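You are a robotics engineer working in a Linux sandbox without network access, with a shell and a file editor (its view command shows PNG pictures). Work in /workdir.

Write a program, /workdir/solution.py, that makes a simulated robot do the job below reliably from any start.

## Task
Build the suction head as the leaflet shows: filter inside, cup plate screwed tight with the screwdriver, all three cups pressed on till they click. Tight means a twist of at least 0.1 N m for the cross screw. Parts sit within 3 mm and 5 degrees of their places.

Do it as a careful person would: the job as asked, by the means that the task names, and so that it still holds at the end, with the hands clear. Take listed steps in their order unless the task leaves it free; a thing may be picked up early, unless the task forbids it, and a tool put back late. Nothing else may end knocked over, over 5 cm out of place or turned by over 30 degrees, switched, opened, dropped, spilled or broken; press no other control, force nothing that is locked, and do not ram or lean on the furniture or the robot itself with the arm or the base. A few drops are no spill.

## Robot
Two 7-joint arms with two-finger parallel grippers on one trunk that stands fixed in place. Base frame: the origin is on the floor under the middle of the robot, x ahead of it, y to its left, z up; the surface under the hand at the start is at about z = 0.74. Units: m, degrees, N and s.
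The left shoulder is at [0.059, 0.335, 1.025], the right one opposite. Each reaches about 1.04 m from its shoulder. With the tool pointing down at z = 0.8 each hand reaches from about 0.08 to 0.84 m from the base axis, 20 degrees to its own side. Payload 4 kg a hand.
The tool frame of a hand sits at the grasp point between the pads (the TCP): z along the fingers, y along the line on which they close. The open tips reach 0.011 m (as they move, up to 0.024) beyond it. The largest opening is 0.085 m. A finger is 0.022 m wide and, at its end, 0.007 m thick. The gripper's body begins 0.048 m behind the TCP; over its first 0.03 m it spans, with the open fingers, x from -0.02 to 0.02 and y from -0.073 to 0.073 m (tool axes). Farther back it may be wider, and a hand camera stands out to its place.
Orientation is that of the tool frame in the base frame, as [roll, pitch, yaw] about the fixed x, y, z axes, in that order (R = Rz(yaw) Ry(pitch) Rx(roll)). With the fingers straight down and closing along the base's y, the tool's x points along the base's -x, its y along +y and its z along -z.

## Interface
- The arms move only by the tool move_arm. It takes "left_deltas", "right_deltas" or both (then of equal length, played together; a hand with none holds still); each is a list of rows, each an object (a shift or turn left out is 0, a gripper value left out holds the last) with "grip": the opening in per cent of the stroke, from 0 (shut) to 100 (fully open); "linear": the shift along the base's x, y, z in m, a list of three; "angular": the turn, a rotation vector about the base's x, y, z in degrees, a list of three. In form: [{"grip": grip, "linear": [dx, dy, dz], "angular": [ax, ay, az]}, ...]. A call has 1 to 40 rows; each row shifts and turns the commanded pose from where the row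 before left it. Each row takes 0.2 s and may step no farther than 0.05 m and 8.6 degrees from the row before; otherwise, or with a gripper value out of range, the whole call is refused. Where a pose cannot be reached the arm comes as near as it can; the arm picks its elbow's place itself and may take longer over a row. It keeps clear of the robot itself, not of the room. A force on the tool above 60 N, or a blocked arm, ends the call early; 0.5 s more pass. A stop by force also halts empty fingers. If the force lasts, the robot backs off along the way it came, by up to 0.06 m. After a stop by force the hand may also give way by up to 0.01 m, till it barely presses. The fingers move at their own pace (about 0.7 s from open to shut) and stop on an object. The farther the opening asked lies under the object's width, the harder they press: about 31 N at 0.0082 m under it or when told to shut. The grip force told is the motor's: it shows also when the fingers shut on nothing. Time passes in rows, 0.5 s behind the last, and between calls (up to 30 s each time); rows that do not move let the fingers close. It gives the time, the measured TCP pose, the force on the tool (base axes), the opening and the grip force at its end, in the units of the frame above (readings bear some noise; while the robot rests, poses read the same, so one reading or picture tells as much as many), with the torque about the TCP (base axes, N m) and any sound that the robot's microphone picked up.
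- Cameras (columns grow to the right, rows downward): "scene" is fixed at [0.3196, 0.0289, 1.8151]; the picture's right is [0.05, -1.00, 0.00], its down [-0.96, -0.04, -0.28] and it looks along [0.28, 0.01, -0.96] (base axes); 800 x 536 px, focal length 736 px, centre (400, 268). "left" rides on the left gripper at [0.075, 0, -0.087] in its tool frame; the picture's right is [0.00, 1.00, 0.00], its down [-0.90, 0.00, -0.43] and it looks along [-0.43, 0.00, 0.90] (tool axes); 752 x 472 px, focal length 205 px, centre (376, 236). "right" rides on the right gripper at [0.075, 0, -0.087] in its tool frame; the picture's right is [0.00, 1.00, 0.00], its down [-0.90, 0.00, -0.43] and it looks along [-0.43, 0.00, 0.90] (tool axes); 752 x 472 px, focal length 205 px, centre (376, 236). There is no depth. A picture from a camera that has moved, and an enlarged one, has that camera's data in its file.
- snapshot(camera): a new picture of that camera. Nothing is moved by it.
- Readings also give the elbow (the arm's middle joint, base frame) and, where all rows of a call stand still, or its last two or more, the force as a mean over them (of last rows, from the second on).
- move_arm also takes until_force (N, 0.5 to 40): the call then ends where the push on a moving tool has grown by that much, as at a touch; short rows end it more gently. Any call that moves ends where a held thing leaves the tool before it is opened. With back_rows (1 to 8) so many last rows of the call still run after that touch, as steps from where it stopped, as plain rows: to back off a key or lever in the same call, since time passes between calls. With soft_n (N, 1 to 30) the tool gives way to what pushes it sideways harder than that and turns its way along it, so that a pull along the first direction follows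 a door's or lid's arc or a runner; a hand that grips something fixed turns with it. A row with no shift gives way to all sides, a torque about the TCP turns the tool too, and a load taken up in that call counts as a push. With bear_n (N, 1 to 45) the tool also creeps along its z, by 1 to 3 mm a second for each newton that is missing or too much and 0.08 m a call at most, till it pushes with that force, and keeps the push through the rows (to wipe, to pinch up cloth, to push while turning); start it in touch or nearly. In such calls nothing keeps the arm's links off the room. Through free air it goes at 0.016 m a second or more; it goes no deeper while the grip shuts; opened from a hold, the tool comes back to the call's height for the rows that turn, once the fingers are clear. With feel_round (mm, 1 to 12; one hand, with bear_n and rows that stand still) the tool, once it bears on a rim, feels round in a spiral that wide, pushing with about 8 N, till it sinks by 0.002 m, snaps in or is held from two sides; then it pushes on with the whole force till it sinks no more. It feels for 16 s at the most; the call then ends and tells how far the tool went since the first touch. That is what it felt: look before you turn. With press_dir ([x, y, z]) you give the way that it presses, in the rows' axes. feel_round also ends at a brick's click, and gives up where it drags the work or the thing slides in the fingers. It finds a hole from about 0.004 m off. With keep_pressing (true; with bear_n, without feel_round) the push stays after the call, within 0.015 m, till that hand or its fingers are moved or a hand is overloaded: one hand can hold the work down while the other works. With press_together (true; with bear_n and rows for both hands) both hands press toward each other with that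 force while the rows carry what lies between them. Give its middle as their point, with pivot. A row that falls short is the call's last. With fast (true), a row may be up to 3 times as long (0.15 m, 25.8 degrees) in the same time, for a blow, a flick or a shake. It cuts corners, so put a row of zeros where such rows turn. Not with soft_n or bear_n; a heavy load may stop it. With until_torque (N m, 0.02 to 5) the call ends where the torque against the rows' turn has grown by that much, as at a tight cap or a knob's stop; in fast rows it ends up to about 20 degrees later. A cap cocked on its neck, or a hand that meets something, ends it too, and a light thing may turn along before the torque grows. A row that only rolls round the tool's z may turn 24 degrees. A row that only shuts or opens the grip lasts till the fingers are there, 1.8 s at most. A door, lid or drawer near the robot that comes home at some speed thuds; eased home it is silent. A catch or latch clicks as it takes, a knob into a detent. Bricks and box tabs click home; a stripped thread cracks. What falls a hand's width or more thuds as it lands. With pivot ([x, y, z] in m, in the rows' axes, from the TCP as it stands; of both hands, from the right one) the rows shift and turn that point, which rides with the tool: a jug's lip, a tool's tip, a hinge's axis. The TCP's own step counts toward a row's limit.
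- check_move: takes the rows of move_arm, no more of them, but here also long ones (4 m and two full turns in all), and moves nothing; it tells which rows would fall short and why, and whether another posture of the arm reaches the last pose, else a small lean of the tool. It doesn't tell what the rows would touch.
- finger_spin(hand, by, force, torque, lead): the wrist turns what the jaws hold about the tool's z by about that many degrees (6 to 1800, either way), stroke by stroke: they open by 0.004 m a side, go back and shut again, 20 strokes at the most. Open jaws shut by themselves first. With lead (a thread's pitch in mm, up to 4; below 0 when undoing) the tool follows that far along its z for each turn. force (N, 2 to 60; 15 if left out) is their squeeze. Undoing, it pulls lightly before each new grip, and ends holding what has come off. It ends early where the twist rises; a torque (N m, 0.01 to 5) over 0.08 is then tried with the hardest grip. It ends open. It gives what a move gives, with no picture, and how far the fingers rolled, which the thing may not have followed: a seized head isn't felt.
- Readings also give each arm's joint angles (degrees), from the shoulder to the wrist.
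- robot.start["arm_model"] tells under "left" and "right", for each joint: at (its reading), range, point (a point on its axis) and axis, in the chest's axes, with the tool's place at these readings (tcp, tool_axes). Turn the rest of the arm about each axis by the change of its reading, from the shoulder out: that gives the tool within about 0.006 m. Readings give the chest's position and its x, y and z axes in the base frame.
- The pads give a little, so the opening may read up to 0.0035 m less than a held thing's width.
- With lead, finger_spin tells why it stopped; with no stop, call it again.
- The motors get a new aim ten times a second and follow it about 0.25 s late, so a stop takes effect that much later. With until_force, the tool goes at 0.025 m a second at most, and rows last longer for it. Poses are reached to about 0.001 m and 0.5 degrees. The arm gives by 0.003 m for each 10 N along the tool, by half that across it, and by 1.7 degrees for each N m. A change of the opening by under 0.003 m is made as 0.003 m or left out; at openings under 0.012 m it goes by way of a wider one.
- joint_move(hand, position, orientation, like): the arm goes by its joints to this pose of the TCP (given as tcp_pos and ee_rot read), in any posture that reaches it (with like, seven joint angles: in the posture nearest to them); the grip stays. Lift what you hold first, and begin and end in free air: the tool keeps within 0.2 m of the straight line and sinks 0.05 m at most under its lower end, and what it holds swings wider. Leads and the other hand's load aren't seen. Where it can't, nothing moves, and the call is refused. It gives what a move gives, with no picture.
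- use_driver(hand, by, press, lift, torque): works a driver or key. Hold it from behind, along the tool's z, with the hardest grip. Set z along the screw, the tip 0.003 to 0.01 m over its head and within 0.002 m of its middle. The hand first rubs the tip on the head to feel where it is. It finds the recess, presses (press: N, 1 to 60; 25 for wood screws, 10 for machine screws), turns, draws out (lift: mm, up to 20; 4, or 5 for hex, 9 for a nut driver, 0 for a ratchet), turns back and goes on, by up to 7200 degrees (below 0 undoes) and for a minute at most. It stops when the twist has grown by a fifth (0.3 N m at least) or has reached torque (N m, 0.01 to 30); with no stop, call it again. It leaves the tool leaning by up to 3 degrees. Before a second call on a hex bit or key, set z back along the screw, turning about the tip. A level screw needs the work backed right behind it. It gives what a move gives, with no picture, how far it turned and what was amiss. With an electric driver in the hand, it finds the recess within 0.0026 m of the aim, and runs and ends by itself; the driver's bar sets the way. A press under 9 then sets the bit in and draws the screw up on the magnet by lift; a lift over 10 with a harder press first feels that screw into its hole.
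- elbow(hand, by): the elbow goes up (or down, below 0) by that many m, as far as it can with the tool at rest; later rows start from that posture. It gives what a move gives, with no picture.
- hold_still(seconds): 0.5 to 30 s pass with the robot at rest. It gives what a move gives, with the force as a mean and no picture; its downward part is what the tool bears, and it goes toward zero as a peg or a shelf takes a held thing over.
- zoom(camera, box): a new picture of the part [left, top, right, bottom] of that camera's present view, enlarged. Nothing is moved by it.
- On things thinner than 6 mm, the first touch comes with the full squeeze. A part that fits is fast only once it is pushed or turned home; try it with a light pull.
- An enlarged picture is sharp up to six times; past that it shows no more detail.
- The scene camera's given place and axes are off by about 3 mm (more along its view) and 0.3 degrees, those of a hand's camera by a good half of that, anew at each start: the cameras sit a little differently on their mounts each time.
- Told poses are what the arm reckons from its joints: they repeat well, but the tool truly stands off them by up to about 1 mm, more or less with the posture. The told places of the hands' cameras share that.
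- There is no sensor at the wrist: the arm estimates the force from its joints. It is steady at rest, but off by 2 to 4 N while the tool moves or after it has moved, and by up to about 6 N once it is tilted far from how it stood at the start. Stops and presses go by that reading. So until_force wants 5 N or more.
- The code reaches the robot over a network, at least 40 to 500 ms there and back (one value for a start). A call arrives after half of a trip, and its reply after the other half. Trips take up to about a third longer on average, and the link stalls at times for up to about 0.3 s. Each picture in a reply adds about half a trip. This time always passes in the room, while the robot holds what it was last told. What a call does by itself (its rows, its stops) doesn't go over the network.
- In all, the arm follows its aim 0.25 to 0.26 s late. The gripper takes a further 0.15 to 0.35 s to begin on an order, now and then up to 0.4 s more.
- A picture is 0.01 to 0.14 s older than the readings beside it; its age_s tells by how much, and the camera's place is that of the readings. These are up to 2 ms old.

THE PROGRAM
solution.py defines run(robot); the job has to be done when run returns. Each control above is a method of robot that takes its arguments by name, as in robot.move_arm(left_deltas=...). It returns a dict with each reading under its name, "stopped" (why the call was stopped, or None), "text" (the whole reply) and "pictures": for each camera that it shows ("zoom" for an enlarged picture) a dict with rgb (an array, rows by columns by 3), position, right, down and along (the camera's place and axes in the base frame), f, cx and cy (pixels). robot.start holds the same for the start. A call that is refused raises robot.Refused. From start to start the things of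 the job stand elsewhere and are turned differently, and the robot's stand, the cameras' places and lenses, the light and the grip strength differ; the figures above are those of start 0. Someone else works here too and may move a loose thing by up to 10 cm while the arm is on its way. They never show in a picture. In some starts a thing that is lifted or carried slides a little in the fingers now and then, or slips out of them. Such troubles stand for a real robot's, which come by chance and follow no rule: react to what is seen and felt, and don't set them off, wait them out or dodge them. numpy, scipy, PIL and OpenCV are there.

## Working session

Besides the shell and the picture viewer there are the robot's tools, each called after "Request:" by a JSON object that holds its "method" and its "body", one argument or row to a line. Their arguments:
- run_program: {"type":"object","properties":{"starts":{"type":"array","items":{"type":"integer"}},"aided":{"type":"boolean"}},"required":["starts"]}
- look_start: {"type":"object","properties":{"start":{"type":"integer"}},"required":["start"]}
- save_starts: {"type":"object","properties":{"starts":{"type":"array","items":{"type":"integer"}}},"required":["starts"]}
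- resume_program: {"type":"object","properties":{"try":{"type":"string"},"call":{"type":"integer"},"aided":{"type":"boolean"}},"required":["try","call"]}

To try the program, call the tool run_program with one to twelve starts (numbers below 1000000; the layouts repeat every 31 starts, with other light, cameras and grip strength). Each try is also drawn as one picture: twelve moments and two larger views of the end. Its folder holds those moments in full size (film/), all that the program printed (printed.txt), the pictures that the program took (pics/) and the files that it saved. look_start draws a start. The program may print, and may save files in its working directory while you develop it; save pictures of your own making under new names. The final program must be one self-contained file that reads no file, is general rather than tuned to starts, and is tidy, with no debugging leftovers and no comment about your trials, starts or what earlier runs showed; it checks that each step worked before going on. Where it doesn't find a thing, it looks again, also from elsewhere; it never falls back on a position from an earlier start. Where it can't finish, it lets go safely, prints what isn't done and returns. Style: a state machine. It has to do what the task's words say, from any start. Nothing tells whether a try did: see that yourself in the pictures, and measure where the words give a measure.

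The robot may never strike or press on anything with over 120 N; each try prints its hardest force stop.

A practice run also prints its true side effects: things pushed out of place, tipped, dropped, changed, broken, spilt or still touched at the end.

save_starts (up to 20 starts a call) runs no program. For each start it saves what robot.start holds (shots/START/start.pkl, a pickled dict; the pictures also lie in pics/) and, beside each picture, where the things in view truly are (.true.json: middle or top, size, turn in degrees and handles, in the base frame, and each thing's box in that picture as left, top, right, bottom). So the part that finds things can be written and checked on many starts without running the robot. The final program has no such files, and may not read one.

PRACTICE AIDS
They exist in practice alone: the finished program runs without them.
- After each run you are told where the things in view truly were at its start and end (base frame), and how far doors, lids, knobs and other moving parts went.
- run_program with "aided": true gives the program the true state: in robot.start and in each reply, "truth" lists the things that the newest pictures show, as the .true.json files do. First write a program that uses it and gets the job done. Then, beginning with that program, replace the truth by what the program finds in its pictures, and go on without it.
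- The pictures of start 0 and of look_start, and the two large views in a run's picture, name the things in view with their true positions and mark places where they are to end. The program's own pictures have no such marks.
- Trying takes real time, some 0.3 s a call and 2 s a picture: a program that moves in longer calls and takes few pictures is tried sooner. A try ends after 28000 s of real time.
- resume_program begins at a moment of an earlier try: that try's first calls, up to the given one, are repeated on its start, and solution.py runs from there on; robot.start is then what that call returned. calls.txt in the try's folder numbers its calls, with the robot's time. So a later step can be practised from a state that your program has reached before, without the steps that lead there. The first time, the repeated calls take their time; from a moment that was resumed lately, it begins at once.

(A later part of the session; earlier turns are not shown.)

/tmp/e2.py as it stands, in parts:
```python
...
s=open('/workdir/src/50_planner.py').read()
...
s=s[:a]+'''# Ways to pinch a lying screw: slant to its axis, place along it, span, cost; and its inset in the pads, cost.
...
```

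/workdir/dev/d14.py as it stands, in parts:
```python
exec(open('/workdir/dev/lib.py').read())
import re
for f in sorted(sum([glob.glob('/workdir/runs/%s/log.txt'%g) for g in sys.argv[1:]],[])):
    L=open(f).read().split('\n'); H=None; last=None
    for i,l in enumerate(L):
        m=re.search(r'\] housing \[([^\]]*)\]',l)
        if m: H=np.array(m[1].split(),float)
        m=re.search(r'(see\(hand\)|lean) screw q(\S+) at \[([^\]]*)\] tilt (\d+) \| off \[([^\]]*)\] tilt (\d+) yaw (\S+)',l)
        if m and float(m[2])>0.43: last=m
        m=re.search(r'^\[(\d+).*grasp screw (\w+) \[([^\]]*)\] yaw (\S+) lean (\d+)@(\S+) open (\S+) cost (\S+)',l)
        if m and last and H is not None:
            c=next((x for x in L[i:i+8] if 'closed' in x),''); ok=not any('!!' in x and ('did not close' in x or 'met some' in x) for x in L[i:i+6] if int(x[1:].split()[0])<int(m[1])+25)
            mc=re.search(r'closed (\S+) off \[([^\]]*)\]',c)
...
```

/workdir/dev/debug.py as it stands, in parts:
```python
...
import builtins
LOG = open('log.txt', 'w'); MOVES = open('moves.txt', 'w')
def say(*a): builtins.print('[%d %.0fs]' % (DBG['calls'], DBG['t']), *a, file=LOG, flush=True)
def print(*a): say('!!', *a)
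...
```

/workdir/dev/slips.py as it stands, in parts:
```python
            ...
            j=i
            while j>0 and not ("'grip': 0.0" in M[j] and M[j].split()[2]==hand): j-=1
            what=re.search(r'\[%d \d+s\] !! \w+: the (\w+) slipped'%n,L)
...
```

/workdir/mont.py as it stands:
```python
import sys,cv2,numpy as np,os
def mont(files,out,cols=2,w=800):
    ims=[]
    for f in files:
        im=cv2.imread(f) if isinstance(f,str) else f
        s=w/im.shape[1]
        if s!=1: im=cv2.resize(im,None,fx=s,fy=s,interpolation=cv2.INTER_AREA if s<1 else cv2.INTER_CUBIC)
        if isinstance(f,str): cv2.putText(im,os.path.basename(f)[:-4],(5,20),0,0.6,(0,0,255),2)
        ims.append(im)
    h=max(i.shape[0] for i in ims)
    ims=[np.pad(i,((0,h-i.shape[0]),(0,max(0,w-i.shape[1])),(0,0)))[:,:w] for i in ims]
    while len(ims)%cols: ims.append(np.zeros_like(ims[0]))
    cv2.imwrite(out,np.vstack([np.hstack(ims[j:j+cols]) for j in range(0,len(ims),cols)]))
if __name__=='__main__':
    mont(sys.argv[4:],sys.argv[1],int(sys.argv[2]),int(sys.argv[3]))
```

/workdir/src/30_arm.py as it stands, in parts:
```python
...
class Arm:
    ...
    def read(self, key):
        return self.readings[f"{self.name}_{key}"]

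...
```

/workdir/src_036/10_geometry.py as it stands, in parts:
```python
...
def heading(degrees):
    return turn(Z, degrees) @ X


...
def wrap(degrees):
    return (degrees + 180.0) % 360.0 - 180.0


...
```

```bash
cd /workdir; python3 dev/d14.py '03[1-6]*' '043*' | cut -c1-220
```

```text
031_start12 296 FAIL at [  8. -97.   4.] tilt 84/78 err [ 2. -0.  5.] slant  37 lean 10 along 14 across 1 open 0.018 cost 4.4 closed 0.0181 -0.3  0.6 -0.5
031_start12 566 FAIL at [  8. -96.   4.] tilt 85/78 err [-0. -1.  5.] slant -168 lean 20 along -3 across 1 open 0.018 cost -0.9 closed 0.0181  0.6 -0.  -0.3
031_start15 856 OK   at [-21.  29.  87.] tilt 78/78 err [0. 0. 0.] slant  53 lean  0 along -7 across 0 open 0.026 cost 8.0 closed 0.0189  0.4 -0.   0.2
031_start16 390 FAIL at [  47. -106.    4.] tilt 80/77 err [0. 0. 4.] slant -89 lean  0 along 3 across -0 open 0.026 cost 1.4 closed 0.0261  0.3 -0.5  0.3
031_start16 442 FAIL at [  54. -106.    4.] tilt 79/77 err [-1. -1.  4.] slant  89 lean 20 along -1 across -1 open 0.026 cost 1.1 closed 0.0261 -0.4  0.3  0.7
031_start16 493 FAIL at [  60. -107.    4.] tilt 81/78 err [-0.  0.  4.] slant -88 lean  0 along 3 across 0 open 0.026 cost 1.4 closed 0.0261 0.6 1.1 5.8
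031_start16 544 FAIL at [  81. -105.    4.] tilt 80/78 err [-0.  0.  4.] slant -88 lean 10 along 4 across 0 open 0.026 cost 1.9 closed 0.0261 0.5 0.4 0.1
031_start16 595 FAIL at [  89. -103.    4.] tilt 83/78 err [-1. -1.  3.] slant  91 lean 30 along -5 across -1 open 0.026 cost 0.6 closed 0.0261  0.2 -0.5  0.3
031_start16 647 FAIL at [ 96. -98.   4.] tilt 78/78 err [-2.  2.  0.] slant  95 lean 10 along -0 across -2 open 0.026 cost 0.4 closed 0.0261 1.2 0.3 5.5
031_start9 238 OK   at [ 59. -91.   4.] tilt 85/78 err [0. 1. 3.] slant -139 lean  0 along 0 across -0 open 0.018 cost 1.1 closed 0.0109  0.2 -0.7 -0.5
031_start9 286 OK   at [ 26. -79.   4.] tilt 76/78 err [ 1. -1.  2.] slant -178 lean  0 along -15 across -1 open 0.018 cost -1.9 closed 0.0109  0.3 -0.3 -0.9
031_start9 451 FAIL at [-119.   27.    9.] tilt 179/180 err [-2.  4.  3.] slant -178 lean 40 along 2 across 0 open 0.018 cost 6.5 closed 0.0179 -0.1 -0.1 -0.1
031_start9 498 FAIL at [-119.   27.    9.] tilt 179/180 err [-4.  2.  3.] slant -148 lean 40 along 2 across 0 open 0.018 cost 6.5 closed 0.0179 0.  0.1 0.4
031_start9 546 FAIL at [-119.   27.    9.] tilt 179/180 err [-2.  0.  3.] slant  32 lean 40 along -0 across -1 open 0.018 cost 7.2 closed 0.0179 -0.5  0.2 -0.3
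031_start9 593 FAIL at [-120.   26.    9.] tilt 172/180 err [0. 5. 4.] slant 152 lean 40 along 4 across 0 open 0.018 cost 7.8 closed 0.0179  0.4 -0.2  0.7
031_start9 640 FAIL at [-119.   26.    9.] tilt 173/180 err [-3.  2.  4.] slant   1 lean 40 along -1 across -2 open 0.018 cost 7.5 closed 0.0179 -0.1  0.1 -0.1
031_start9 687 FAIL at [-120.   26.    9.] tilt 180/180 err [ 1. -0.  0.] slant 165 lean 20 along -1 across -1 open 0.018 cost 9.6 closed 0.0179 -0.  -0.1 -0.3
031_start9 735 FAIL at [-120.   26.    9.] tilt 179/180 err [-4.  1.  3.] slant -119 lean 40 along 2 across -1 open 0.018 cost 7.6 closed 0.0179  0.2  0.1 -0.1
031_start9 780 FAIL at [-120.   26.    9.] tilt 174/180 err [-2.  3.  4.] slant -164 lean 20 along 3 across -0 open 0.018 cost 8.7 closed 0.0179 -0.1  1.   0. 
031_start9 828 FAIL at [-120.   26.    9.] tilt 176/180 err [-1.  0.  4.] slant  61 lean 30 along -0 across 0 open 0.018 cost 8.7 closed 0.0179 -0.1 -0.8  0.2
031_start9 875 FAIL at [-120.   26.    9.] tilt 174/180 err [-5. -3.  4.] slant -91 lean 40 along 4 across -1 open 0.018 cost 8.6 closed 0.0179  0.6  0.4 -0.1
031_start9 921 FAIL at [-120.   26.    9.] tilt 173/180 err [-1. -0.  4.] slant  13 lean 20 along 0 across -2 open 0.018 cost 8.2 closed 0.0179 -1.  -0.3 -0.3
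034_start11 206 FAIL at [163.   7.   4.] tilt 78/78 err [-1.  1.  0.] slant 127 lean 20 along 3 across 1 open 0.026 cost 3.0 closed 0.026  1.5 -0.2  3.9
034_start13 170 OK   at [ 92. -88.   4.] tilt 78/78 err [-1.  0.  0.] slant 176 lean 10 along -4 across -0 open 0.018 cost -1.2 closed 0.0108 0.5 2.  0.2
034_start20 107 OK   at [ 87. -36.   4.] tilt 78/78 err [-2. -1.  0.] slant -37 lean 10 along 13 across -1 open 0.018 cost 2.3 closed 0.0109 -0.3 -0.2  0.3
035_start31 354 FAIL at [-1. 35. 84.] tilt 0/0 err [ 1. -1.  8.] slant -124 lean 10 along 1 across 1 open 0.027 cost 4.7 closed 0.0267 -0.1  0.5  0. 
035_start31 4305 OK   at [ 7. 31. 87.] tilt 78/78 err [4. 2. 0.] slant  12 lean 40 along 10 across -2 open 0.027 cost 15.9 closed 0.0093 -0.2 -1.4 -0.4
035_start31 4352 FAIL at [ 5. 31. 87.] tilt 78/78 err [3. 0. 0.] slant -38 lean 40 along -8 across 2 open 0.027 cost 22.4 closed 0.0267  0.3  0.4 -0.2
035_start38 263 FAIL at [ 118. -271.    4.] tilt 180/78 err [-1. -5.  5.] slant -50 lean 20 along 0 across -5 open 0.018 cost 8.1 closed 0.0179 -0.   0.5 -0.8
035_start39 243 OK   at [-57. -92.   4.] tilt 78/78 err [-0. -1.  0.] slant 117 lean 30 along 0 across -1 open 0.022 cost 1.6 closed 0.0113  0.2 -0.6  0.7
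035_start42 305 FAIL at [163.   8.   4.] tilt 78/78 err [0. 1. 0.] slant -166 lean 30 along 7 across 2 open 0.022 cost 4.1 closed 0.022 -0.   0.  -0.9
035_start42 358 FAIL at [163.   9.   4.] tilt 78/78 err [-1.  0.  0.] slant -165 lean 20 along 5 across 2 open 0.022 cost 3.6 closed 0.022  1.9 -0.6  5.5
036_start63 723 FAIL at [ -4. -68.   9.] tilt 119/119 err [-1. -2.  4.] slant -155 lean 10 along -13 across -1 open 0.020 cost 2.1 closed 0.02 -0.5 -0.3 -0. 
036_start63 895 FAIL at [ -4. -68.   9.] tilt 122/119 err [-1. -2.  4.] slant  41 lean 10 along 14 across -1 open 0.018 cost 5.2 closed 0.0179 -0.1 -0.3 -0.2
036_start64 771 FAIL at [ 22. -68.   9.] tilt 122/118 err [ 0. -2.  1.] slant -140 lean 40 along -3 across -1 open 0.018 cost 4.1 closed 0.0181 0.4 0.3 0.1
036_start65 121 FAIL at [  24. -118.    4.] tilt 78/78 err [-1.  1.  0.] slant -69 lean 10 along -9 across -1 open 0.026 cost 21.6 closed 0.0259 -1.  -2.1  6.7
036_start65 203 FAIL at [  29. -119.    4.] tilt 78/78 err [-1.  1.  0.] slant  67 lean 10 along -7 across -0 open 0.026 cost 12.4 closed 0.0259 -3.3 -0.2  4.3
036_start65 247 FAIL at [  31. -116.    4.] tilt 78/78 err [-1.  0.  0.] slant  -4 lean 10 along -6 across -1 open 0.026 cost 10.8 closed 0.0259 0.  0.3 1.2
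036_start65 292 FAIL at [  37. -119.    4.] tilt 78/78 err [ 0. -1.  0.] slant -131 lean 10 along 8 across -0 open 0.026 cost 23.2 closed 0.0274  2.6 -0.7  7.3
036_start65 329 FAIL at [  37. -119.    4.] tilt 78/78 err [-0. -1.  0.] slant -130 lean 10 along 8 across 0 open 0.026 cost 27.5 closed 0.0259  0.7 -0.1  5. 
036_start65 375 FAIL at [  46. -117.    4.] tilt 78/78 err [-1.  0.  0.] slant -40 lean 10 along -6 across -1 open 0.026 cost 14.5 closed 0.0255 1.1 0.3 4.7
036_start65 417 FAIL at [  52. -117.    4.] tilt 78/77 err [ 1. -2.  0.] slant 115 lean 10 along 7 across -1 open 0.026 cost 19.9 closed 0.0259 -0.   0.2  3.9
036_start65 689 FAIL at [ 30. -67.   8.] tilt 52/44 err [-2. -7.  3.] slant 132 lean 30 along 3 across -3 open 0.023 cost 8.2 closed 0.0229  0.4 -0.3 -0.6
036_start65 739 FAIL at [24. 71.  8.] tilt 120/111 err [0. 1. 4.] slant -119 lean 30 along 1 across 2 open 0.023 cost 8.9 closed 0.0229 -0.3 -0.7  0.1
036_start65 896 FAIL at [ 30. -67.   8.] tilt 43/44 err [-0. -2.  3.] slant -51 lean 40 along 3 across 1 open 0.025 cost 12.9 closed 0.0248  1.1 -1.3  2.7
036_start65 1106 FAIL at [14. 74.  4.] tilt 78/78 err [1. 1. 0.] slant  61 lean 20 along 3 across -2 open 0.026 cost 12.7 closed 0.0259 -0.   0.1  0.7
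036_start67 678 FAIL at [18. 75.  4.] tilt 78/78 err [-1.  2.  0.] slant -132 lean 20 along -4 across -1 open 0.026 cost 12.6 closed 0.026 -0.3 -0.1  1.6
036_start67 1018 FAIL at [11. 78.  4.] tilt 78/78 err [-0. -0.  0.] slant  93 lean 20 along 2 across 0 open 0.026 cost 12.7 closed 0.026  0.1 -0.6  0.8
036_start67 1074 FAIL at [ 23. -61.  10.] tilt 78/90 err [-0. -2.  2.] slant 164 lean 40 along -4 across -2 open 0.020 cost 8.6 closed 0.02  1.2 -1.6  3.9
036_start67 1493 FAIL at [ 4. 74.  4.] tilt 78/78 err [1. 1. 0.] slant -103 lean 10 along -6 across 1 open 0.026 cost 17.3 closed 0.026 2.2 0.5 3.7
036_start69 305 FAIL at [21. 76.  4.] tilt 78/78 err [0. 0. 0.] slant -117 lean 40 along 4 across 1 open 0.026 cost 12.1 closed 0.0259 -0.5  0.1  1.7
036_start69 426 FAIL at [15. 73.  4.] tilt 78/78 err [-0.  0.  0.] slant -101 lean 20 along -2 across -0 open 0.026 cost 17.7 closed 0.0259 -0.5 -0.1  1.7
036_start70 573 FAIL at [-75. -14.   9.] tilt 180/180 err [-2.  0.  0.] slant  51 lean 40 along -0 across 0 open 0.018 cost 12.8 closed 0.0179  0.3 -0.3 -0.4
036_start70 628 OK   at [ 21. -52.  12.] tilt 78/78 err [-1. -1.  0.] slant 143 lean 40 along -3 across 1 open 0.015 cost 13.4 closed 0.0104 -0.9  0.1  3. 
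036_start70 718 FAIL at [-75. -14.   9.] tilt 78/180 err [ 4. -2. -5.] slant  63 lean 20 along 5 across 1 open 0.018 cost 10.4 closed 0.0179 0.  0.2 1.9
036_start70 776 FAIL at [-75. -16.   9.] tilt 78/180 err [ 2.  2. -5.] slant 104 lean 20 along 9 across 0 open 0.015 cost 17.2 closed 0.0148  0.1 -1.7  1. 
036_start70 836 FAIL at [-74. -17.   9.] tilt 78/180 err [ 2. -1. -5.] slant  66 lean 40 along 1 across 1 open 0.018 cost 12.6 closed 0.0179 0.1 0.2 2.2
036_start70 890 FAIL at [-74. -18.   9.] tilt 78/180 err [ 2.  2. -5.] slant -108 lean 20 along -4 across 1 open 0.025 cost 24.8 closed 0.0249  0.2 -0.5  1.8
036_start70 960 FAIL at [-74. -18.   9.] tilt 78/180 err [ 2.  2. -5.] slant  70 lean 20 along 1 across -1 open 0.025 cost 24.9 closed 0.0249 -0.1  0.1  2.1
036_start70 1018 FAIL at [-74. -16.   9.] tilt 180/180 err [-1. -1.  0.] slant -83 lean 20 along -0 across -0 open 0.018 cost 15.2 closed 0.0179 0.4 0.1 0.6
036_start70 1077 FAIL at [-74. -16.   9.] tilt 78/180 err [ 2.  2. -5.] slant -109 lean 20 along -2 across 0 open 0.025 cost 24.3 closed 0.0249 -0.6 -0.4  2.4
036_start70 1141 FAIL at [-74. -16.   9.] tilt 78/180 err [ 4. -1. -5.] slant  62 lean 20 along 5 across 1 open 0.018 cost 18.4 closed 0.0179 -0.4 -0.3  2.2
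043_start168 181 OK   at [ 92. -90.   4.] tilt 78/78 err [-1.  1.  0.] slant 176 lean 10 along -5 across 1 open 0.018 cost -1.2 closed 0.0104  0.5  0.9 -0.6
043_start168 345 FAIL at [ -3. -79.   4.] tilt 78/78 err [ 0. -0.  0.] slant -86 lean 10 along -6 across -0 open 0.026 cost 6.1 closed 0.0259 -0.2  1.3  3.6
043_start168 524 FAIL at [ -9. -76.   4.] tilt 78/78 err [-1.  1.  0.] slant 100 lean 20 along 1 across -1 open 0.026 cost 9.7 closed 0.0259 -0.1 -0.2  1. 
043_start168 976 FAIL at [-17. -72.   4.] tilt 78/77 err [ 0. -0.  0.] slant -61 lean 20 along -5 across 0 open 0.026 cost 22.1 closed 0.0259  0.9 -0.7  1.1
043_start168 1136 FAIL at [-23. -72.   4.] tilt 78/78 err [ 1. -1.  0.] slant -76 lean 40 along 4 across -1 open 0.026 cost 12.1 closed 0.0259 0.4 0.4 1.4
043_start51 139 OK   at [ 86. -37.   4.] tilt 78/78 err [-1.  2.  0.] slant -33 lean 10 along 13 across 1 open 0.018 cost 3.0 closed 0.0107  0.2 -0.1  0.4
043_start62 318 FAIL at [ 35. -83.   4.] tilt 78/78 err [1. 0. 0.] slant  12 lean 20 along 8 across -1 open 0.020 cost 2.9 closed 0.02  0.5 -1.6  5.2
043_start62 371 FAIL at [ 32. -78.   4.] tilt 78/78 err [-0. -2.  0.] slant -83 lean 20 along 4 across -1 open 0.026 cost 7.6 closed 0.026 -0.   0.2  0.9
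043_start62 424 FAIL at [ 39. -76.   4.] tilt 78/78 err [ 1. -1.  0.] slant 114 lean 30 along 1 across -1 open 0.026 cost 13.9 closed 0.026 -0.4 -0.3  1.2
043_start62 477 FAIL at [ 47. -74.   4.] tilt 78/78 err [ 0. -2.  0.] slant -75 lean 20 along 5 across -0 open 0.026 cost 13.6 closed 0.026 -0.4 -0.1  1.6
043_start62 592 FAIL at [ 53. -69.   4.] tilt 78/78 err [ 1. -2.  0.] slant 104 lean 20 along -7 across -1 open 0.026 cost 23.7 closed 0.026 -0.  -0.   1.4
043_start62 648 FAIL at [ 60. -69.   4.] tilt 78/78 err [ 1. -2.  0.] slant -60 lean 10 along 8 across -1 open 0.026 cost 8.9 closed 0.026  1.9 -1.1  3.9
043_start62 701 FAIL at [ 68. -68.   4.] tilt 78/78 err [ 1. -1.  0.] slant 107 lean 10 along -7 across -0 open 0.026 cost 10.8 closed 0.026  0.2 -2.1  3.4
043_start62 753 FAIL at [ 74. -66.   4.] tilt 78/78 err [ 1. -2.  0.] slant -32 lean  0 along 7 across -3 open 0.025 cost 7.4 closed 0.0249 -0.3 -0.2 -1. 
043_start62 804 FAIL at [ 72. -72.   4.] tilt 78/77 err [-0. -1.  0.] slant -60 lean 30 along -1 across -1 open 0.026 cost 8.5 closed 0.026 -0.6  0.5  0.8
043_start62 969 FAIL at [ 77. -66.   4.] tilt 78/78 err [-0. -2.  0.] slant -44 lean  0 along 5 across -3 open 0.023 cost 9.4 closed 0.0229 -0.4 -0.4 -0.8
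043_start62 1020 OK   at [ 75. -72.   4.] tilt 78/78 err [-0. -2.  0.] slant -46 lean 10 along 4 across -2 open 0.023 cost 7.3 closed 0.0103 -0.2 -1.1  0.1
```

```bash
cd /workdir; cat > dev/d15.py <<'EOF'
"""all screw grasps: slant, inset, opening after shutting, force"""
exec(open('/workdir/dev/lib.py').read())
import re
for f in sorted(sum([glob.glob('/workdir/runs/%s/log.txt'%g) for g in sys.argv[1:]],[])):
    L=open(f).read().split('\n'); H=None; last=None
    try: M=open(f.replace('log.txt','moves.txt')).read().split('\n')
    except Exception: continue
    shuts=[(int(m.split()[0]),m) for m in M if "'grip': 0.0" in m]
    for i,l in enumerate(L):
        m=re.search(r'\] housing \[([^\]]*)\]',l)
        if m: H=np.array(m[1].split(),float)
        m=re.search(r'(see\(hand\)|lean) screw q(\S+) at \[([^\]]*)\] tilt (\d+) \| off \[([^\]]*)\] tilt (\d+) yaw (\S+)',l)
        if m and float(m[2])>0.43: last=m
        m=re.search(r'^\[(\d+).*grasp screw (\w+) \[([^\]]*)\] yaw (\S+) lean (\d+)@(\S+) open (\S+) cost (\S+)',l)
        if m and last and H is not None:
            c=next((x for x in L[i:i+8] if 'closed' in x),''); ok=not any('!!' in x and ('did not close' in x or 'met some' in x) for x in L[i:i+6] if int(x[1:].split()[0])<int(m[1])+25)
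            if not c: continue
            end=int(c[1:].split()[0]); s=[x for n,x in shuts if int(m[1])<n<=end]
            w=re.search(r"F \[([^\]]*)\] w (\S+) (\S+)",s[0]) if s else None
            p=np.array(last[3].split(),float); off=np.array(last[5].split(),float); tr=p-off/1000; T=np.array(m[3].split(),float)
            lean,laz=float(m[5]),float(m[6]); tip=T-0.023*np.sin(np.radians(lean))*heading(laz)
            d=tr-tip; yaw=float(m[4]); sl=abs(wrap(yaw-float(last[7])-90))
            if min(sl,180-sl)>10 or not ok:
              print(f[14:-8].replace('_start','_'),m[1],'OK  ' if ok else 'FAIL',((tr-H+[0,0,0.075])*1000).round(),'t%s/%s'%(last[4],last[6]),'sl %3.0f'%wrap(yaw-float(last[7])-90),'ln %2.0f'%lean,'al %.0f ac %.0f'%(1000*d@heading(yaw),1000*d@heading(yaw+90)),'op',m[7],'->',w and (w[2],w[3],w[1].split()[-1]))
EOF
python3 dev/d15.py '03[4-6]*' '043*' | cut -c1-200
```

```text
034_10 186 OK   [ 121. -209.    4.] t78/78 sl -141 ln 10 al -2 ac -0 op 0.018 -> ('0.0104', '27.8', '-0.6')
034_10 220 OK   [-160.  119.    4.] t78/78 sl -135 ln  0 al 15 ac 0 op 0.018 -> ('0.0108', '28.1', '0.4')
034_10 266 OK   [ 136. -278.    4.] t78/78 sl 124 ln 10 al 3 ac 0 op 0.026 -> ('0.0188', '27.8', '0.1')
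034_10 296 OK   [-159.  113.    4.] t78/78 sl -142 ln 10 al 12 ac 1 op 0.018 -> ('0.0104', '28.1', '0.2')
034_11 162 OK   [  84. -385.    4.] t78/78 sl -90 ln  0 al 13 ac -2 op 0.018 -> ('0.0109', '41.5', '0.2')
034_11 206 FAIL [163.   7.   4.] t78/78 sl 127 ln 20 al 3 ac 1 op 0.026 -> ('0.004', '38.5', '5.3')
034_11 255 OK   [163.   1.   4.] t78/78 sl 128 ln 20 al 4 ac 0 op 0.026 -> ('0.0189', '42.0', '1.3')
034_11 307 OK   [160.  -1.   4.] t78/78 sl 102 ln 20 al 3 ac 1 op 0.026 -> ('0.0189', '41.2', '4.4')
034_12 163 OK   [  29. -376.    4.] t78/78 sl -142 ln  0 al 13 ac 1 op 0.018 -> ('0.0107', '42.8', '1.1')
034_12 208 OK   [  54. -110.    4.] t78/78 sl -146 ln 10 al 9 ac -0 op 0.018 -> ('0.0107', '42.4', '2.9')
034_12 238 OK   [-170.  -11.    4.] t78/78 sl -142 ln 10 al 11 ac 0 op 0.018 -> ('0.0104', '42.7', '1.3')
034_13 319 OK   [ -23. -125.    4.] t78/78 sl -142 ln 20 al 9 ac 0 op 0.018 -> ('0.0095', '35.5', '0.6')
034_14 192 OK   [-89. 111.   4.] t78/78 sl -141 ln  0 al 12 ac -0 op 0.018 -> ('0.0103', '33.3', '2.0')
034_14 234 OK   [ -43. -110.    4.] t78/78 sl  53 ln  0 al 2 ac -0 op 0.026 -> ('0.0185', '33.4', '0.8')
034_14 275 OK   [-256. -104.    4.] t78/78 sl -38 ln 30 al 5 ac 0 op 0.018 -> ('0.0103', '32.8', '0.8')
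034_15 153 OK   [  7. 107.   4.] t78/78 sl 142 ln 30 al -1 ac 0 op 0.018 -> ('0.0105', '43.8', '-3.5')
034_15 188 OK   [-219.   40.    4.] t78/78 sl -39 ln  0 al 15 ac 0 op 0.018 -> ('0.0105', '43.7', '-3.4')
034_15 235 OK   [ 56. 127.   4.] t78/78 sl  55 ln 10 al 3 ac -0 op 0.026 -> ('0.0189', '44.0', '1.1')
034_15 271 OK   [-216.   -4.    4.] t78/78 sl -39 ln 10 al 14 ac -0 op 0.018 -> ('0.0108', '43.5', '0.9')
034_16 472 OK   [-169.   30.    4.] t78/78 sl -38 ln  0 al 12 ac 0 op 0.018 -> ('0.0104', '42.5', '2.5')
034_16 525 OK   [ 114. -363.    4.] t78/78 sl 138 ln  0 al -6 ac -0 op 0.018 -> ('0.0107', '43.0', '1.3')
034_16 556 OK   [-172.   31.    4.] t78/78 sl 143 ln  0 al -5 ac -1 op 0.018 -> ('0.0104', '42.9', '-0.1')
034_16 607 OK   [-261.   71.    4.] t78/78 sl -40 ln 10 al 12 ac 0 op 0.018 -> ('0.0104', '42.4', '-0.7')
034_17 125 OK   [ 56. 117.   4.] t78/78 sl -37 ln 10 al 8 ac 1 op 0.018 -> ('0.0105', '37.6', '2.2')
034_17 278 OK   [-169.  -50.    4.] t78/78 sl -39 ln 10 al 12 ac 1 op 0.018 -> ('0.0105', '38.0', '1.5')
034_17 322 OK   [  62. -356.    4.] t78/78 sl -51 ln  0 al 3 ac -1 op 0.026 -> ('0.0187', '38.3', '-0.2')
034_17 355 OK   [-165.  -54.    4.] t78/78 sl -142 ln 30 al 6 ac 1 op 0.018 -> ('0.0105', '37.6', '1.2')
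034_18 183 OK   [-137. -296.    4.] t78/78 sl -143 ln  0 al 13 ac 1 op 0.018 -> ('0.0105', '34.2', '-0.7')
034_18 223 OK   [ 198. -276.    4.] t78/78 sl -166 ln 20 al 6 ac 3 op 0.022 -> ('0.0107', '33.9', '0.8')
034_18 260 OK   [-171.   74.    4.] t78/78 sl -146 ln  0 al 12 ac 0 op 0.018 -> ('0.0107', '34.3', '0.6')
034_19 435 OK   [ 117. -144.    4.] t78/78 sl 125 ln 10 al 2 ac -1 op 0.026 -> ('0.0189', '33.7', '3.5')
034_19 650 OK   [-104. -194.    4.] t78/78 sl -142 ln  0 al 13 ac -1 op 0.018 -> ('0.0105', '33.9', '3.1')
034_19 3930 OK   [-97.  14.   4.] t78/78 sl -53 ln 10 al 0 ac -1 op 0.026 -> ('0.0189', '34.7', '6.2')
034_19 3971 OK   [-102. -192.    4.] t78/78 sl -136 ln 20 al 9 ac -1 op 0.015 -> ('0.0097', '33.7', '3.0')
034_20 107 OK   [ 87. -36.   4.] t78/78 sl -37 ln 10 al 13 ac -1 op 0.018 -> ('0.0109', '35.1', '-0.2')
034_20 141 OK   [119.  43.   4.] t78/78 sl -139 ln 10 al 9 ac -0 op 0.018 -> ('0.0109', '35.7', '1.2')
034_20 221 OK   [-218.  -48.    4.] t78/78 sl -34 ln  0 al 13 ac -1 op 0.018 -> ('0.0105', '36.3', '2.3')
034_20 265 OK   [-159.   31.    4.] t78/78 sl  40 ln  0 al -5 ac 0 op 0.018 -> ('0.0105', '35.5', '0.0')
034_20 308 OK   [-221.  -48.    4.] t78/78 sl -142 ln 10 al 12 ac -0 op 0.018 -> ('0.0105', '35.9', '0.6')
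034_9 136 OK   [  50. -101.    4.] t78/78 sl -117 ln 10 al 3 ac -1 op 0.022 -> ('0.0112', '29.2', '-1.0')
034_9 216 OK   [-167.   79.    4.] t78/78 sl -141 ln  0 al 11 ac -1 op 0.018 -> ('0.0104', '28.8', '1.1')
034_9 262 OK   [-116.  -10.    4.] t78/78 sl -39 ln  0 al 13 ac -1 op 0.018 -> ('0.0104', '28.7', '0.3')
035_31 273 OK   [ 121. -137.    4.] t78/78 sl -138 ln 10 al 9 ac -2 op 0.018 -> ('0.0108', '28.5', '0.0')
035_31 308 OK   [-170.  -11.    4.] t78/78 sl -143 ln 10 al 11 ac 1 op 0.018 -> ('0.0105', '28.8', '0.9')
035_31 354 FAIL [-1. 35. 84.] t0/0 sl -124 ln 10 al 1 ac 1 op 0.027 -> ('0.0', '23.5', '-0.6')
035_31 534 OK   [ 64. -97.   4.] t78/78 sl -168 ln 10 al 4 ac -0 op 0.022 -> ('0.0111', '28.9', '0.5')
035_31 569 OK   [-170.  -10.    4.] t78/78 sl -142 ln 10 al 11 ac 1 op 0.018 -> ('0.0105', '28.9', '0.1')
035_31 778 OK   [-163.  -57.    4.] t78/78 sl -142 ln 10 al 13 ac 1 op 0.018 -> ('0.0105', '29.2', '0.0')
035_31 984 OK   [-163.  -56.    4.] t78/78 sl -142 ln 30 al 7 ac 1 op 0.018 -> ('0.0105', '28.6', '-1.6')
035_31 4305 OK   [ 7. 31. 87.] t78/78 sl  12 ln 40 al 10 ac -2 op 0.027 -> ('0.0093', '28.8', '2.0')
035_31 4352 FAIL [ 5. 31. 87.] t78/78 sl -38 ln 40 al -8 ac 2 op 0.027 -> ('0.0', '22.4', '3.3')
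035_32 240 OK   [-281. -101.    4.] t78/78 sl -19 ln 10 al 13 ac 1 op 0.018 -> ('0.0108', '31.2', '-0.4')
035_32 282 OK   [ 261. -232.    4.] t78/78 sl -12 ln 40 al 8 ac -1 op 0.022 -> ('0.0088', '27.6', '5.2')
035_32 326 OK   [-283. -102.    4.] t78/78 sl -11 ln 10 al 15 ac 0 op 0.018 -> ('0.0108', '30.4', '-1.2')
035_33 182 OK   [  47. -368.    4.] t78/78 sl -141 ln  0 al 13 ac -1 op 0.018 -> ('0.0105', '30.7', '-1.0')
035_33 226 OK   [ 90. 100.   4.] t78/78 sl 118 ln 30 al -1 ac -0 op 0.022 -> ('0.0111', '30.8', '1.2')
035_33 262 OK   [-171.   80.    4.] t78/78 sl -38 ln 10 al 12 ac 0 op 0.018 -> ('0.0105', '31.2', '0.1')
035_34 161 OK   [  25. -120.    4.] t78/78 sl -48 ln 10 al -8 ac 1 op 0.026 -> ('0.0185', '41.5', '2.2')
035_34 194 OK   [-215.  -60.    4.] t78/78 sl -143 ln 10 al 10 ac 0 op 0.018 -> ('0.0103', '41.7', '2.0')
035_34 238 OK   [ 109. -396.    4.] t78/78 sl -116 ln 10 al 5 ac -0 op 0.022 -> ('0.0112', '41.9', '4.3')
035_34 271 OK   [-220.  -65.    4.] t78/78 sl -33 ln 30 al 5 ac 1 op 0.018 -> ('0.0103', '41.9', '0.3')
035_35 101 OK   [104. -17.   4.] t78/78 sl 142 ln 10 al -0 ac -1 op 0.018 -> ('0.0108', '37.0', '-0.4')
035_35 142 OK   [106. -84.   4.] t78/78 sl  38 ln 20 al -4 ac -1 op 0.018 -> ('0.0108', '37.0', '1.2')
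035_35 256 OK   [-221.   69.    4.] t78/78 sl -142 ln 10 al 11 ac -1 op 0.018 -> ('0.0104', '36.8', '0.4')
035_35 299 OK   [-249.  -51.    4.] t78/78 sl -37 ln  0 al 12 ac -2 op 0.018 -> ('0.0108', '36.8', '-0.1')
035_35 369 OK   [-247.  -47.    4.] t78/78 sl -37 ln 20 al 7 ac -0 op 0.018 -> ('0.0097', '37.0', '-0.3')
035_36 202 OK   [ -66. -264.    4.] t78/78 sl -38 ln  0 al 12 ac -0 op 0.018 -> ('0.0103', '27.7', '-1.9')
035_36 246 OK   [134. -66.   4.] t78/78 sl -143 ln 10 al 10 ac -2 op 0.018 -> ('0.0103', '28.0', '2.4')
035_37 166 OK   [ 130. -212.    4.] t78/78 sl -38 ln 30 al 5 ac -0 op 0.018 -> ('0.0105', '30.7', '-0.2')
035_37 205 OK   [155. -86.   4.] t78/78 sl  35 ln 30 al -2 ac 0 op 0.018 -> ('0.0105', '31.4', '-1.0')
035_37 236 OK   [-200.  -20.    4.] t78/78 sl -142 ln  0 al 11 ac 1 op 0.018 -> ('0.0109', '31.1', '-0.2')
035_38 218 OK   [ 181. -372.    4.] t78/78 sl -42 ln 10 al 12 ac -1 op 0.018 -> ('0.0108', '23.4', '0.6')
035_38 263 FAIL [ 118. -271.    4.] t180/78 sl -50 ln 20 al 0 ac -5 op 0.018 -> ('0.0032', '18.7', '0.0')
035_38 325 OK   [ 119. -270.    4.] t78/78 sl  36 ln 20 al -2 ac -1 op 0.018 -> ('0.0103', '24.2', '-1.2')
035_38 360 OK   [-191.  -10.    4.] t78/78 sl -142 ln 10 al 12 ac 1 op 0.018 -> ('0.0103', '23.6', '0.8')
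035_39 148 OK   [128.  -3.   4.] t78/78 sl -40 ln 10 al 13 ac -2 op 0.018 -> ('0.0105', '38.9', '1.9')
035_39 193 OK   [ -92. -134.    4.] t78/78 sl -37 ln 30 al 5 ac 1 op 0.018 -> ('0.0097', '38.5', '2.2')
035_39 243 OK   [-57. -92.   4.] t78/78 sl 117 ln 30 al 0 ac -1 op 0.022 -> ('0.0113', '39.0', '2.7')
035_39 278 OK   [-172.  127.    4.] t78/78 sl -144 ln 10 al 12 ac 1 op 0.018 -> ('0.0105', '39.1', '0.0')
035_42 254 OK   [  84. -384.    4.] t78/78 sl -90 ln  0 al 10 ac 1 op 0.018 -> ('0.0108', '31.5', '1.5')
035_42 305 FAIL [163.   8.   4.] t78/78 sl -166 ln 30 al 7 ac 2 op 0.022 -> ('0.0048', '28.4', '6.6')
035_42 358 FAIL [163.   9.   4.] t78/78 sl -165 ln 20 al 5 ac 2 op 0.022 -> ('0.0', '23.3', '2.6')
035_42 447 OK   [-169.  -10.    4.] t78/78 sl 169 ln 10 al 12 ac -1 op 0.018 -> ('0.0108', '31.9', '1.2')
035_47 369 OK   [-169.   30.    4.] t78/78 sl -38 ln  0 al 15 ac -0 op 0.018 -> ('0.0104', '31.5', '-0.1')
035_47 414 OK   [ 114. -363.    4.] t78/78 sl 140 ln  0 al -3 ac -0 op 0.018 -> ('0.0104', '31.4', '2.5')
035_47 447 OK   [-170.   29.    4.] t78/78 sl -37 ln  0 al 14 ac 1 op 0.018 -> ('0.0104', '32.1', '2.2')
035_50 111 OK   [-98.  14.   4.] t78/78 sl  12 ln 10 al -3 ac -3 op 0.022 -> ('0.0112', '39.4', '-0.2')
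035_50 288 OK   [-111. -188.    4.] t78/78 sl -142 ln  0 al 14 ac -1 op 0.018 -> ('0.0106', '38.7', '0.0')
035_50 332 OK   [ 116. -144.    4.] t78/78 sl 124 ln 10 al 2 ac -1 op 0.026 -> ('0.0188', '38.7', '3.3')
035_50 373 OK   [-105. -193.    4.] t78/78 sl -142 ln  0 al 13 ac -1 op 0.018 -> ('0.0106', '38.5', '0.6')
036_62 142 OK   [ 122. -137.    4.] t78/78 sl 157 ln 10 al 7 ac -2 op 0.026 -> ('0.0196', '43.4', '-0.1')
036_62 173 OK   [ 65. -97.   4.] t78/78 sl  38 ln 10 al -3 ac -1 op 0.018 -> ('0.0103', '44.0', '-0.2')
036_63 160 OK   [ 262. -232.    4.] t78/78 sl  23 ln 50 al 8 ac -2 op 0.026 -> ('0.0109', '43.7', '2.2')
036_63 233 OK   [-272. -102.    4.] t78/78 sl -12 ln 10 al 7 ac 0 op 0.018 -> ('0.0109', '43.8', '-0.5')
036_63 723 FAIL [ -4. -68.   9.] t119/119 sl -155 ln 10 al -13 ac -1 op 0.020 -> ('0.0', '33.0', '1.8')
036_63 895 FAIL [ -4. -68.   9.] t122/119 sl  41 ln 10 al 14 ac -1 op 0.018 -> ('0.0', '32.4', '-0.2')
036_64 199 OK   [  47. -368.    4.] t78/78 sl -142 ln 10 al 8 ac -2 op 0.018 -> ('0.0105', '31.7', '-2.0')
036_64 233 OK   [ 90. 100.   4.] t78/78 sl -36 ln 10 al 8 ac -0 op 0.018 -> ('0.0105', '32.0', '-0.9')
036_64 771 FAIL [ 22. -68.   9.] t122/118 sl -140 ln 40 al -3 ac -1 op 0.018 -> ('0.0', '21.5', '-2.8')
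036_65 121 FAIL [  24. -118.    4.] t78/78 sl -69 ln 10 al -9 ac -1 op 0.026 -> ('0.0041', '29.4', '5.3')
036_65 169 OK   [ 108. -394.    4.] t78/78 sl -83 ln 50 al 9 ac -0 op 0.026 -> ('0.0111', '32.8', '4.2')
036_65 203 FAIL [  29. -119.    4.] t78/78 sl  67 ln 10 al -7 ac -0 op 0.026 -> ('0.0041', '29.6', '5.2')
036_65 247 FAIL [  31. -116.    4.] t78/78 sl  -4 ln 10 al -6 ac -1 op 0.026 -> ('0.0041', '28.9', '2.4')
036_65 292 FAIL [  37. -119.    4.] t78/78 sl -131 ln 10 al 8 ac -0 op 0.026 -> None
036_65 329 FAIL [  37. -119.    4.] t78/78 sl -130 ln 10 al 8 ac 0 op 0.026 -> ('0.0041', '29.2', '4.1')
036_65 375 FAIL [  46. -117.    4.] t78/78 sl -40 ln 10 al -6 ac -1 op 0.026 -> ('0.0041', '29.7', '5.3')
036_65 417 FAIL [  52. -117.    4.] t78/77 sl 115 ln 10 al 7 ac -1 op 0.026 -> ('0.0041', '29.2', '3.0')
036_65 462 OK   [  59. -118.    4.] t78/78 sl 123 ln 10 al 7 ac -1 op 0.026 -> ('0.0052', '30.6', '5.6')
036_65 689 FAIL [ 30. -67.   8.] t52/44 sl 132 ln 30 al 3 ac -3 op 0.023 -> ('0.0', '23.2', '1.6')
036_65 739 FAIL [24. 71.  8.] t120/111 sl -119 ln 30 al 1 ac 2 op 0.023 -> ('0.0', '22.9', '3.6')
036_65 896 FAIL [ 30. -67.   8.] t43/44 sl -51 ln 40 al 3 ac 1 op 0.025 -> ('0.0', '23.5', '3.3')
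036_65 1106 FAIL [14. 74.  4.] t78/78 sl  61 ln 20 al 3 ac -2 op 0.026 -> ('0.0041', '29.1', '3.8')
036_67 285 OK   [133. -67.   4.] t78/78 sl -69 ln 10 al 5 ac -0 op 0.026 -> ('0.0196', '22.6', '0.8')
036_67 319 OK   [ -67. -265.    4.] t78/78 sl -48 ln 10 al 8 ac 1 op 0.018 -> ('0.0108', '22.6', '-1.4')
036_67 678 FAIL [18. 75.  4.] t78/78 sl -132 ln 20 al -4 ac -1 op 0.026 -> ('0.004', '19.8', '0.6')
036_67 1018 FAIL [11. 78.  4.] t78/78 sl  93 ln 20 al 2 ac 0 op 0.026 -> ('0.004', '19.8', '1.4')
036_67 1074 FAIL [ 23. -61.  10.] t78/90 sl 164 ln 40 al -4 ac -2 op 0.020 -> ('0.0', '12.5', '5.5')
036_67 1493 FAIL [ 4. 74.  4.] t78/78 sl -103 ln 10 al -6 ac 1 op 0.026 -> ('0.004', '19.9', '1.6')
036_69 128 OK   [ 118. -271.    4.] t78/78 sl -81 ln 30 al 9 ac -1 op 0.026 -> ('0.0111', '36.0', '2.2')
036_69 259 OK   [ 181. -372.    4.] t78/78 sl -37 ln 10 al 13 ac -1 op 0.018 -> ('0.0105', '36.2', '1.9')
036_69 305 FAIL [21. 76.  4.] t78/78 sl -117 ln 40 al 4 ac 1 op 0.026 -> ('0.0041', '32.0', '1.5')
036_69 426 FAIL [15. 73.  4.] t78/78 sl -101 ln 20 al -2 ac -0 op 0.026 -> ('0.0041', '31.8', '0.9')
036_70 102 OK   [ -92. -133.    4.] t78/78 sl 144 ln 10 al -4 ac 1 op 0.018 -> ('0.0109', '25.6', '3.6')
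036_70 133 OK   [128.  -2.   4.] t78/78 sl 139 ln 20 al -10 ac -1 op 0.018 -> ('0.0095', '25.1', '1.1')
036_70 573 FAIL [-75. -14.   9.] t180/180 sl  51 ln 40 al -0 ac 0 op 0.018 -> ('0.0048', '21.5', '-1.9')
036_70 628 OK   [ 21. -52.  12.] t78/78 sl 143 ln 40 al -3 ac 1 op 0.015 -> ('0.0104', '24.9', '1.1')
036_70 667 OK   [-140.  131.    4.] t78/78 sl -38 ln 10 al 12 ac 1 op 0.018 -> ('0.0109', '25.0', '1.7')
036_70 718 FAIL [-75. -14.   9.] t78/180 sl  63 ln 20 al 5 ac 1 op 0.018 -> ('0.0048', '21.8', '2.1')
036_70 776 FAIL [-75. -16.   9.] t78/180 sl 104 ln 20 al 9 ac 0 op 0.015 -> ('0.0048', '21.8', '14.1')
036_70 836 FAIL [-74. -17.   9.] t78/180 sl  66 ln 40 al 1 ac 1 op 0.018 -> ('0.0048', '22.2', '3.4')
036_70 890 FAIL [-74. -18.   9.] t78/180 sl -108 ln 20 al -4 ac 1 op 0.025 -> ('0.0048', '21.7', '2.2')
036_70 960 FAIL [-74. -18.   9.] t78/180 sl  70 ln 20 al 1 ac -1 op 0.025 -> ('0.0048', '21.2', '2.4')
036_70 1018 FAIL [-74. -16.   9.] t180/180 sl -83 ln 20 al -0 ac -0 op 0.018 -> ('0.0048', '21.6', '1.6')
036_70 1077 FAIL [-74. -16.   9.] t78/180 sl -109 ln 20 al -2 ac 0 op 0.025 -> ('0.0048', '21.4', '1.0')
036_70 1141 FAIL [-74. -16.   9.] t78/180 sl  62 ln 20 al 5 ac 1 op 0.018 -> ('0.0048', '21.7', '2.6')
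036_78 111 OK   [-170.   29.    4.] t78/78 sl -24 ln  0 al 14 ac -3 op 0.020 -> ('0.0112', '33.0', '0.5')
036_78 371 OK   [ 113. -364.    4.] t78/78 sl 155 ln 10 al -14 ac 1 op 0.020 -> ('0.0112', '33.0', '1.3')
043_110 157 OK   [ 56. 115.   4.] t78/78 sl -36 ln 10 al 7 ac 2 op 0.018 -> ('0.0104', '22.9', '1.1')
043_110 242 OK   [-169.  -53.    4.] t78/78 sl -38 ln 10 al 13 ac 2 op 0.018 -> ('0.0104', '22.6', '0.5')
043_110 290 OK   [  62. -357.    4.] t78/78 sl -142 ln  0 al 14 ac 0 op 0.018 -> ('0.0107', '22.5', '-0.2')
043_110 356 OK   [-169.  -11.    4.] t78/78 sl -141 ln  0 al 15 ac -0 op 0.018 -> ('0.0104', '22.9', '0.3')
043_130 259 OK   [ 130. -212.    4.] t78/78 sl 142 ln 10 al -3 ac 2 op 0.018 -> ('0.0105', '30.4', '2.1')
043_130 294 OK   [-169.  -20.    4.] t78/78 sl -39 ln 10 al 13 ac -0 op 0.018 -> ('0.0105', '29.7', '0.1')
043_130 388 OK   [-200.  -22.    4.] t78/78 sl -141 ln  0 al 14 ac 1 op 0.018 -> ('0.0105', '29.8', '0.9')
043_131 207 OK   [ 181. -372.    4.] t78/78 sl -42 ln 10 al 12 ac -0 op 0.018 -> ('0.0104', '32.0', '-1.3')
043_131 379 OK   [ 118. -271.    4.] t78/78 sl -51 ln 10 al 3 ac 0 op 0.026 -> ('0.0188', '32.6', '-0.5')
043_131 450 OK   [-184.  -14.    4.] t78/78 sl -142 ln 10 al 12 ac -0 op 0.018 -> ('0.0104', '31.4', '-0.1')
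043_167 413 OK   [  29. -375.    4.] t78/78 sl -146 ln  0 al 11 ac 2 op 0.018 -> ('0.0106', '43.7', '1.4')
043_167 459 OK   [  54. -109.    4.] t78/78 sl -143 ln 10 al 10 ac 0 op 0.018 -> ('0.0106', '43.2', '0.1')
043_168 345 FAIL [ -3. -79.   4.] t78/78 sl -86 ln 10 al -6 ac -0 op 0.026 -> ('0.004', '26.2', '7.6')
043_168 524 FAIL [ -9. -76.   4.] t78/78 sl 100 ln 20 al 1 ac -1 op 0.026 -> ('0.004', '26.6', '2.6')
043_168 749 OK   [ -23. -126.    4.] t78/78 sl -139 ln  0 al 13 ac 1 op 0.018 -> ('0.0104', '30.1', '2.1')
043_168 976 FAIL [-17. -72.   4.] t78/77 sl -61 ln 20 al -5 ac 0 op 0.026 -> ('0.004', '26.8', '9.6')
043_168 1136 FAIL [-23. -72.   4.] t78/78 sl -76 ln 40 al 4 ac -1 op 0.026 -> ('0.0048', '27.1', '3.6')
043_47 306 OK   [-169.   30.    4.] t78/78 sl -38 ln  0 al 15 ac -1 op 0.018 -> ('0.0104', '31.9', '0.7')
043_47 349 OK   [ 114. -364.    4.] t78/78 sl 140 ln  0 al -3 ac -1 op 0.018 -> ('0.0104', '32.1', '0.8')
043_47 388 OK   [-170.  -10.    4.] t78/78 sl -39 ln 10 al 13 ac -0 op 0.018 -> ('0.0104', '31.9', '1.5')
043_51 139 OK   [ 86. -37.   4.] t78/78 sl -33 ln 10 al 13 ac 1 op 0.018 -> ('0.0107', '43.6', '0.0')
043_51 175 OK   [118.  42.   4.] t78/78 sl  39 ln 20 al -3 ac -0 op 0.018 -> ('0.0105', '43.8', '0.0')
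043_51 258 OK   [-160.   30.    4.] t78/78 sl -141 ln  0 al 14 ac -1 op 0.018 -> ('0.0105', '43.8', '-0.9')
043_51 304 OK   [-218.  -50.    4.] t78/78 sl -37 ln 10 al 12 ac -1 op 0.018 -> ('0.0105', '43.5', '-0.9')
043_6 180 OK   [ 130. -212.    4.] t78/78 sl 110 ln 10 al 1 ac 0 op 0.023 -> ('0.0112', '29.8', '-0.5')
043_6 212 OK   [-168.  -19.    4.] t78/78 sl -39 ln 10 al 12 ac -0 op 0.018 -> ('0.0108', '30.0', '-0.2')
043_6 254 OK   [155. -86.   4.] t78/78 sl  36 ln 40 al -1 ac -0 op 0.018 -> ('0.0104', '30.2', '1.3')
043_6 288 OK   [-200.  -20.    4.] t78/78 sl -141 ln  0 al 14 ac 2 op 0.018 -> ('0.0104', '29.7', '-1.2')
043_62 168 OK   [ 65. -98.   4.] t78/78 sl  37 ln  0 al -3 ac -1 op 0.018 -> ('0.0108', '43.4', '-1.3')
043_62 208 OK   [-171.  -11.    4.] t78/78 sl -142 ln 10 al 13 ac 1 op 0.018 -> ('0.0108', '43.8', '0.1')
043_62 252 OK   [ 122. -138.    4.] t78/78 sl -141 ln 10 al 9 ac -1 op 0.018 -> ('0.0108', '43.9', '3.5')
043_62 318 FAIL [ 35. -83.   4.] t78/78 sl  12 ln 20 al 8 ac -1 op 0.020 -> ('0.0', '32.5', '6.0')
043_62 371 FAIL [ 32. -78.   4.] t78/78 sl -83 ln 20 al 4 ac -1 op 0.026 -> ('0.004', '38.9', '2.6')
043_62 424 FAIL [ 39. -76.   4.] t78/78 sl 114 ln 30 al 1 ac -1 op 0.026 -> ('0.004', '39.7', '2.3')
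043_62 477 FAIL [ 47. -74.   4.] t78/78 sl -75 ln 20 al 5 ac -0 op 0.026 -> ('0.004', '40.5', '1.5')
043_62 592 FAIL [ 53. -69.   4.] t78/78 sl 104 ln 20 al -7 ac -1 op 0.026 -> ('0.004', '39.7', '1.6')
043_62 648 FAIL [ 60. -69.   4.] t78/78 sl -60 ln 10 al 8 ac -1 op 0.026 -> ('0.004', '40.0', '4.5')
043_62 701 FAIL [ 68. -68.   4.] t78/78 sl 107 ln 10 al -7 ac -0 op 0.026 -> ('0.004', '39.1', '9.7')
043_62 753 FAIL [ 74. -66.   4.] t78/78 sl -32 ln  0 al 7 ac -3 op 0.025 -> ('0.0048', '41.1', '0.8')
043_62 804 FAIL [ 72. -72.   4.] t78/77 sl -60 ln 30 al -1 ac -1 op 0.026 -> ('0.0', '33.4', '4.1')
043_62 969 FAIL [ 77. -66.   4.] t78/78 sl -44 ln  0 al 5 ac -3 op 0.023 -> ('0.0044', '40.3', '0.2')
043_62 1020 OK   [ 75. -72.   4.] t78/78 sl -46 ln 10 al 4 ac -2 op 0.023 -> ('0.0103', '44.0', '3.8')
043_62 1113 OK   [-160.  -36.    4.] t78/78 sl  37 ln 10 al 15 ac -1 op 0.018 -> ('0.0103', '43.7', '-0.6')
043_62 1170 OK   [-97. -82.   4.] t78/78 sl  38 ln  0 al 15 ac 0 op 0.018 -> ('0.0103', '43.6', '-0.2')
043_64 170 OK   [ 90. 100.   4.] t78/78 sl 143 ln 10 al -4 ac -0 op 0.018 -> ('0.0105', '31.7', '-0.4')
043_64 260 OK   [-230.  -40.    4.] t78/78 sl -38 ln 10 al 10 ac -2 op 0.018 -> ('0.0105', '31.7', '-1.6')
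043_64 303 OK   [  47. -368.    4.] t78/78 sl -142 ln  0 al 9 ac -1 op 0.018 -> ('0.0108', '31.9', '-2.9')
043_64 341 OK   [-170.   80.    4.] t78/78 sl -141 ln  0 al 14 ac -1 op 0.018 -> ('0.0105', '31.9', '-0.1')
043_67 324 OK   [ -67. -265.    4.] t78/78 sl -38 ln  0 al 12 ac 1 op 0.018 -> ('0.0103', '22.8', '-1.2')
043_67 366 OK   [133. -67.   4.] t78/78 sl -143 ln 10 al 9 ac -1 op 0.018 -> ('0.0108', '22.6', '-0.5')
043_67 409 OK   [-110. -231.    4.] t78/78 sl -141 ln  0 al 13 ac -0 op 0.018 -> ('0.0103', '23.3', '-2.1')
043_67 474 OK   [ -49. -216.    4.] t78/78 sl -40 ln  0 al 14 ac 0 op 0.018 -> ('0.0103', '22.6', '-0.6')
043_98 253 OK   [ -67. -264.    4.] t78/78 sl -39 ln  0 al 13 ac 1 op 0.018 -> ('0.0104', '34.6', '0.1')
043_98 300 OK   [133. -66.   4.] t78/78 sl -145 ln  0 al 9 ac 1 op 0.018 -> ('0.0109', '34.2', '1.4')
043_98 335 OK   [-110. -190.    4.] t78/78 sl -140 ln  0 al 14 ac 0 op 0.018 -> ('0.0104', '34.7', '1.0')
```

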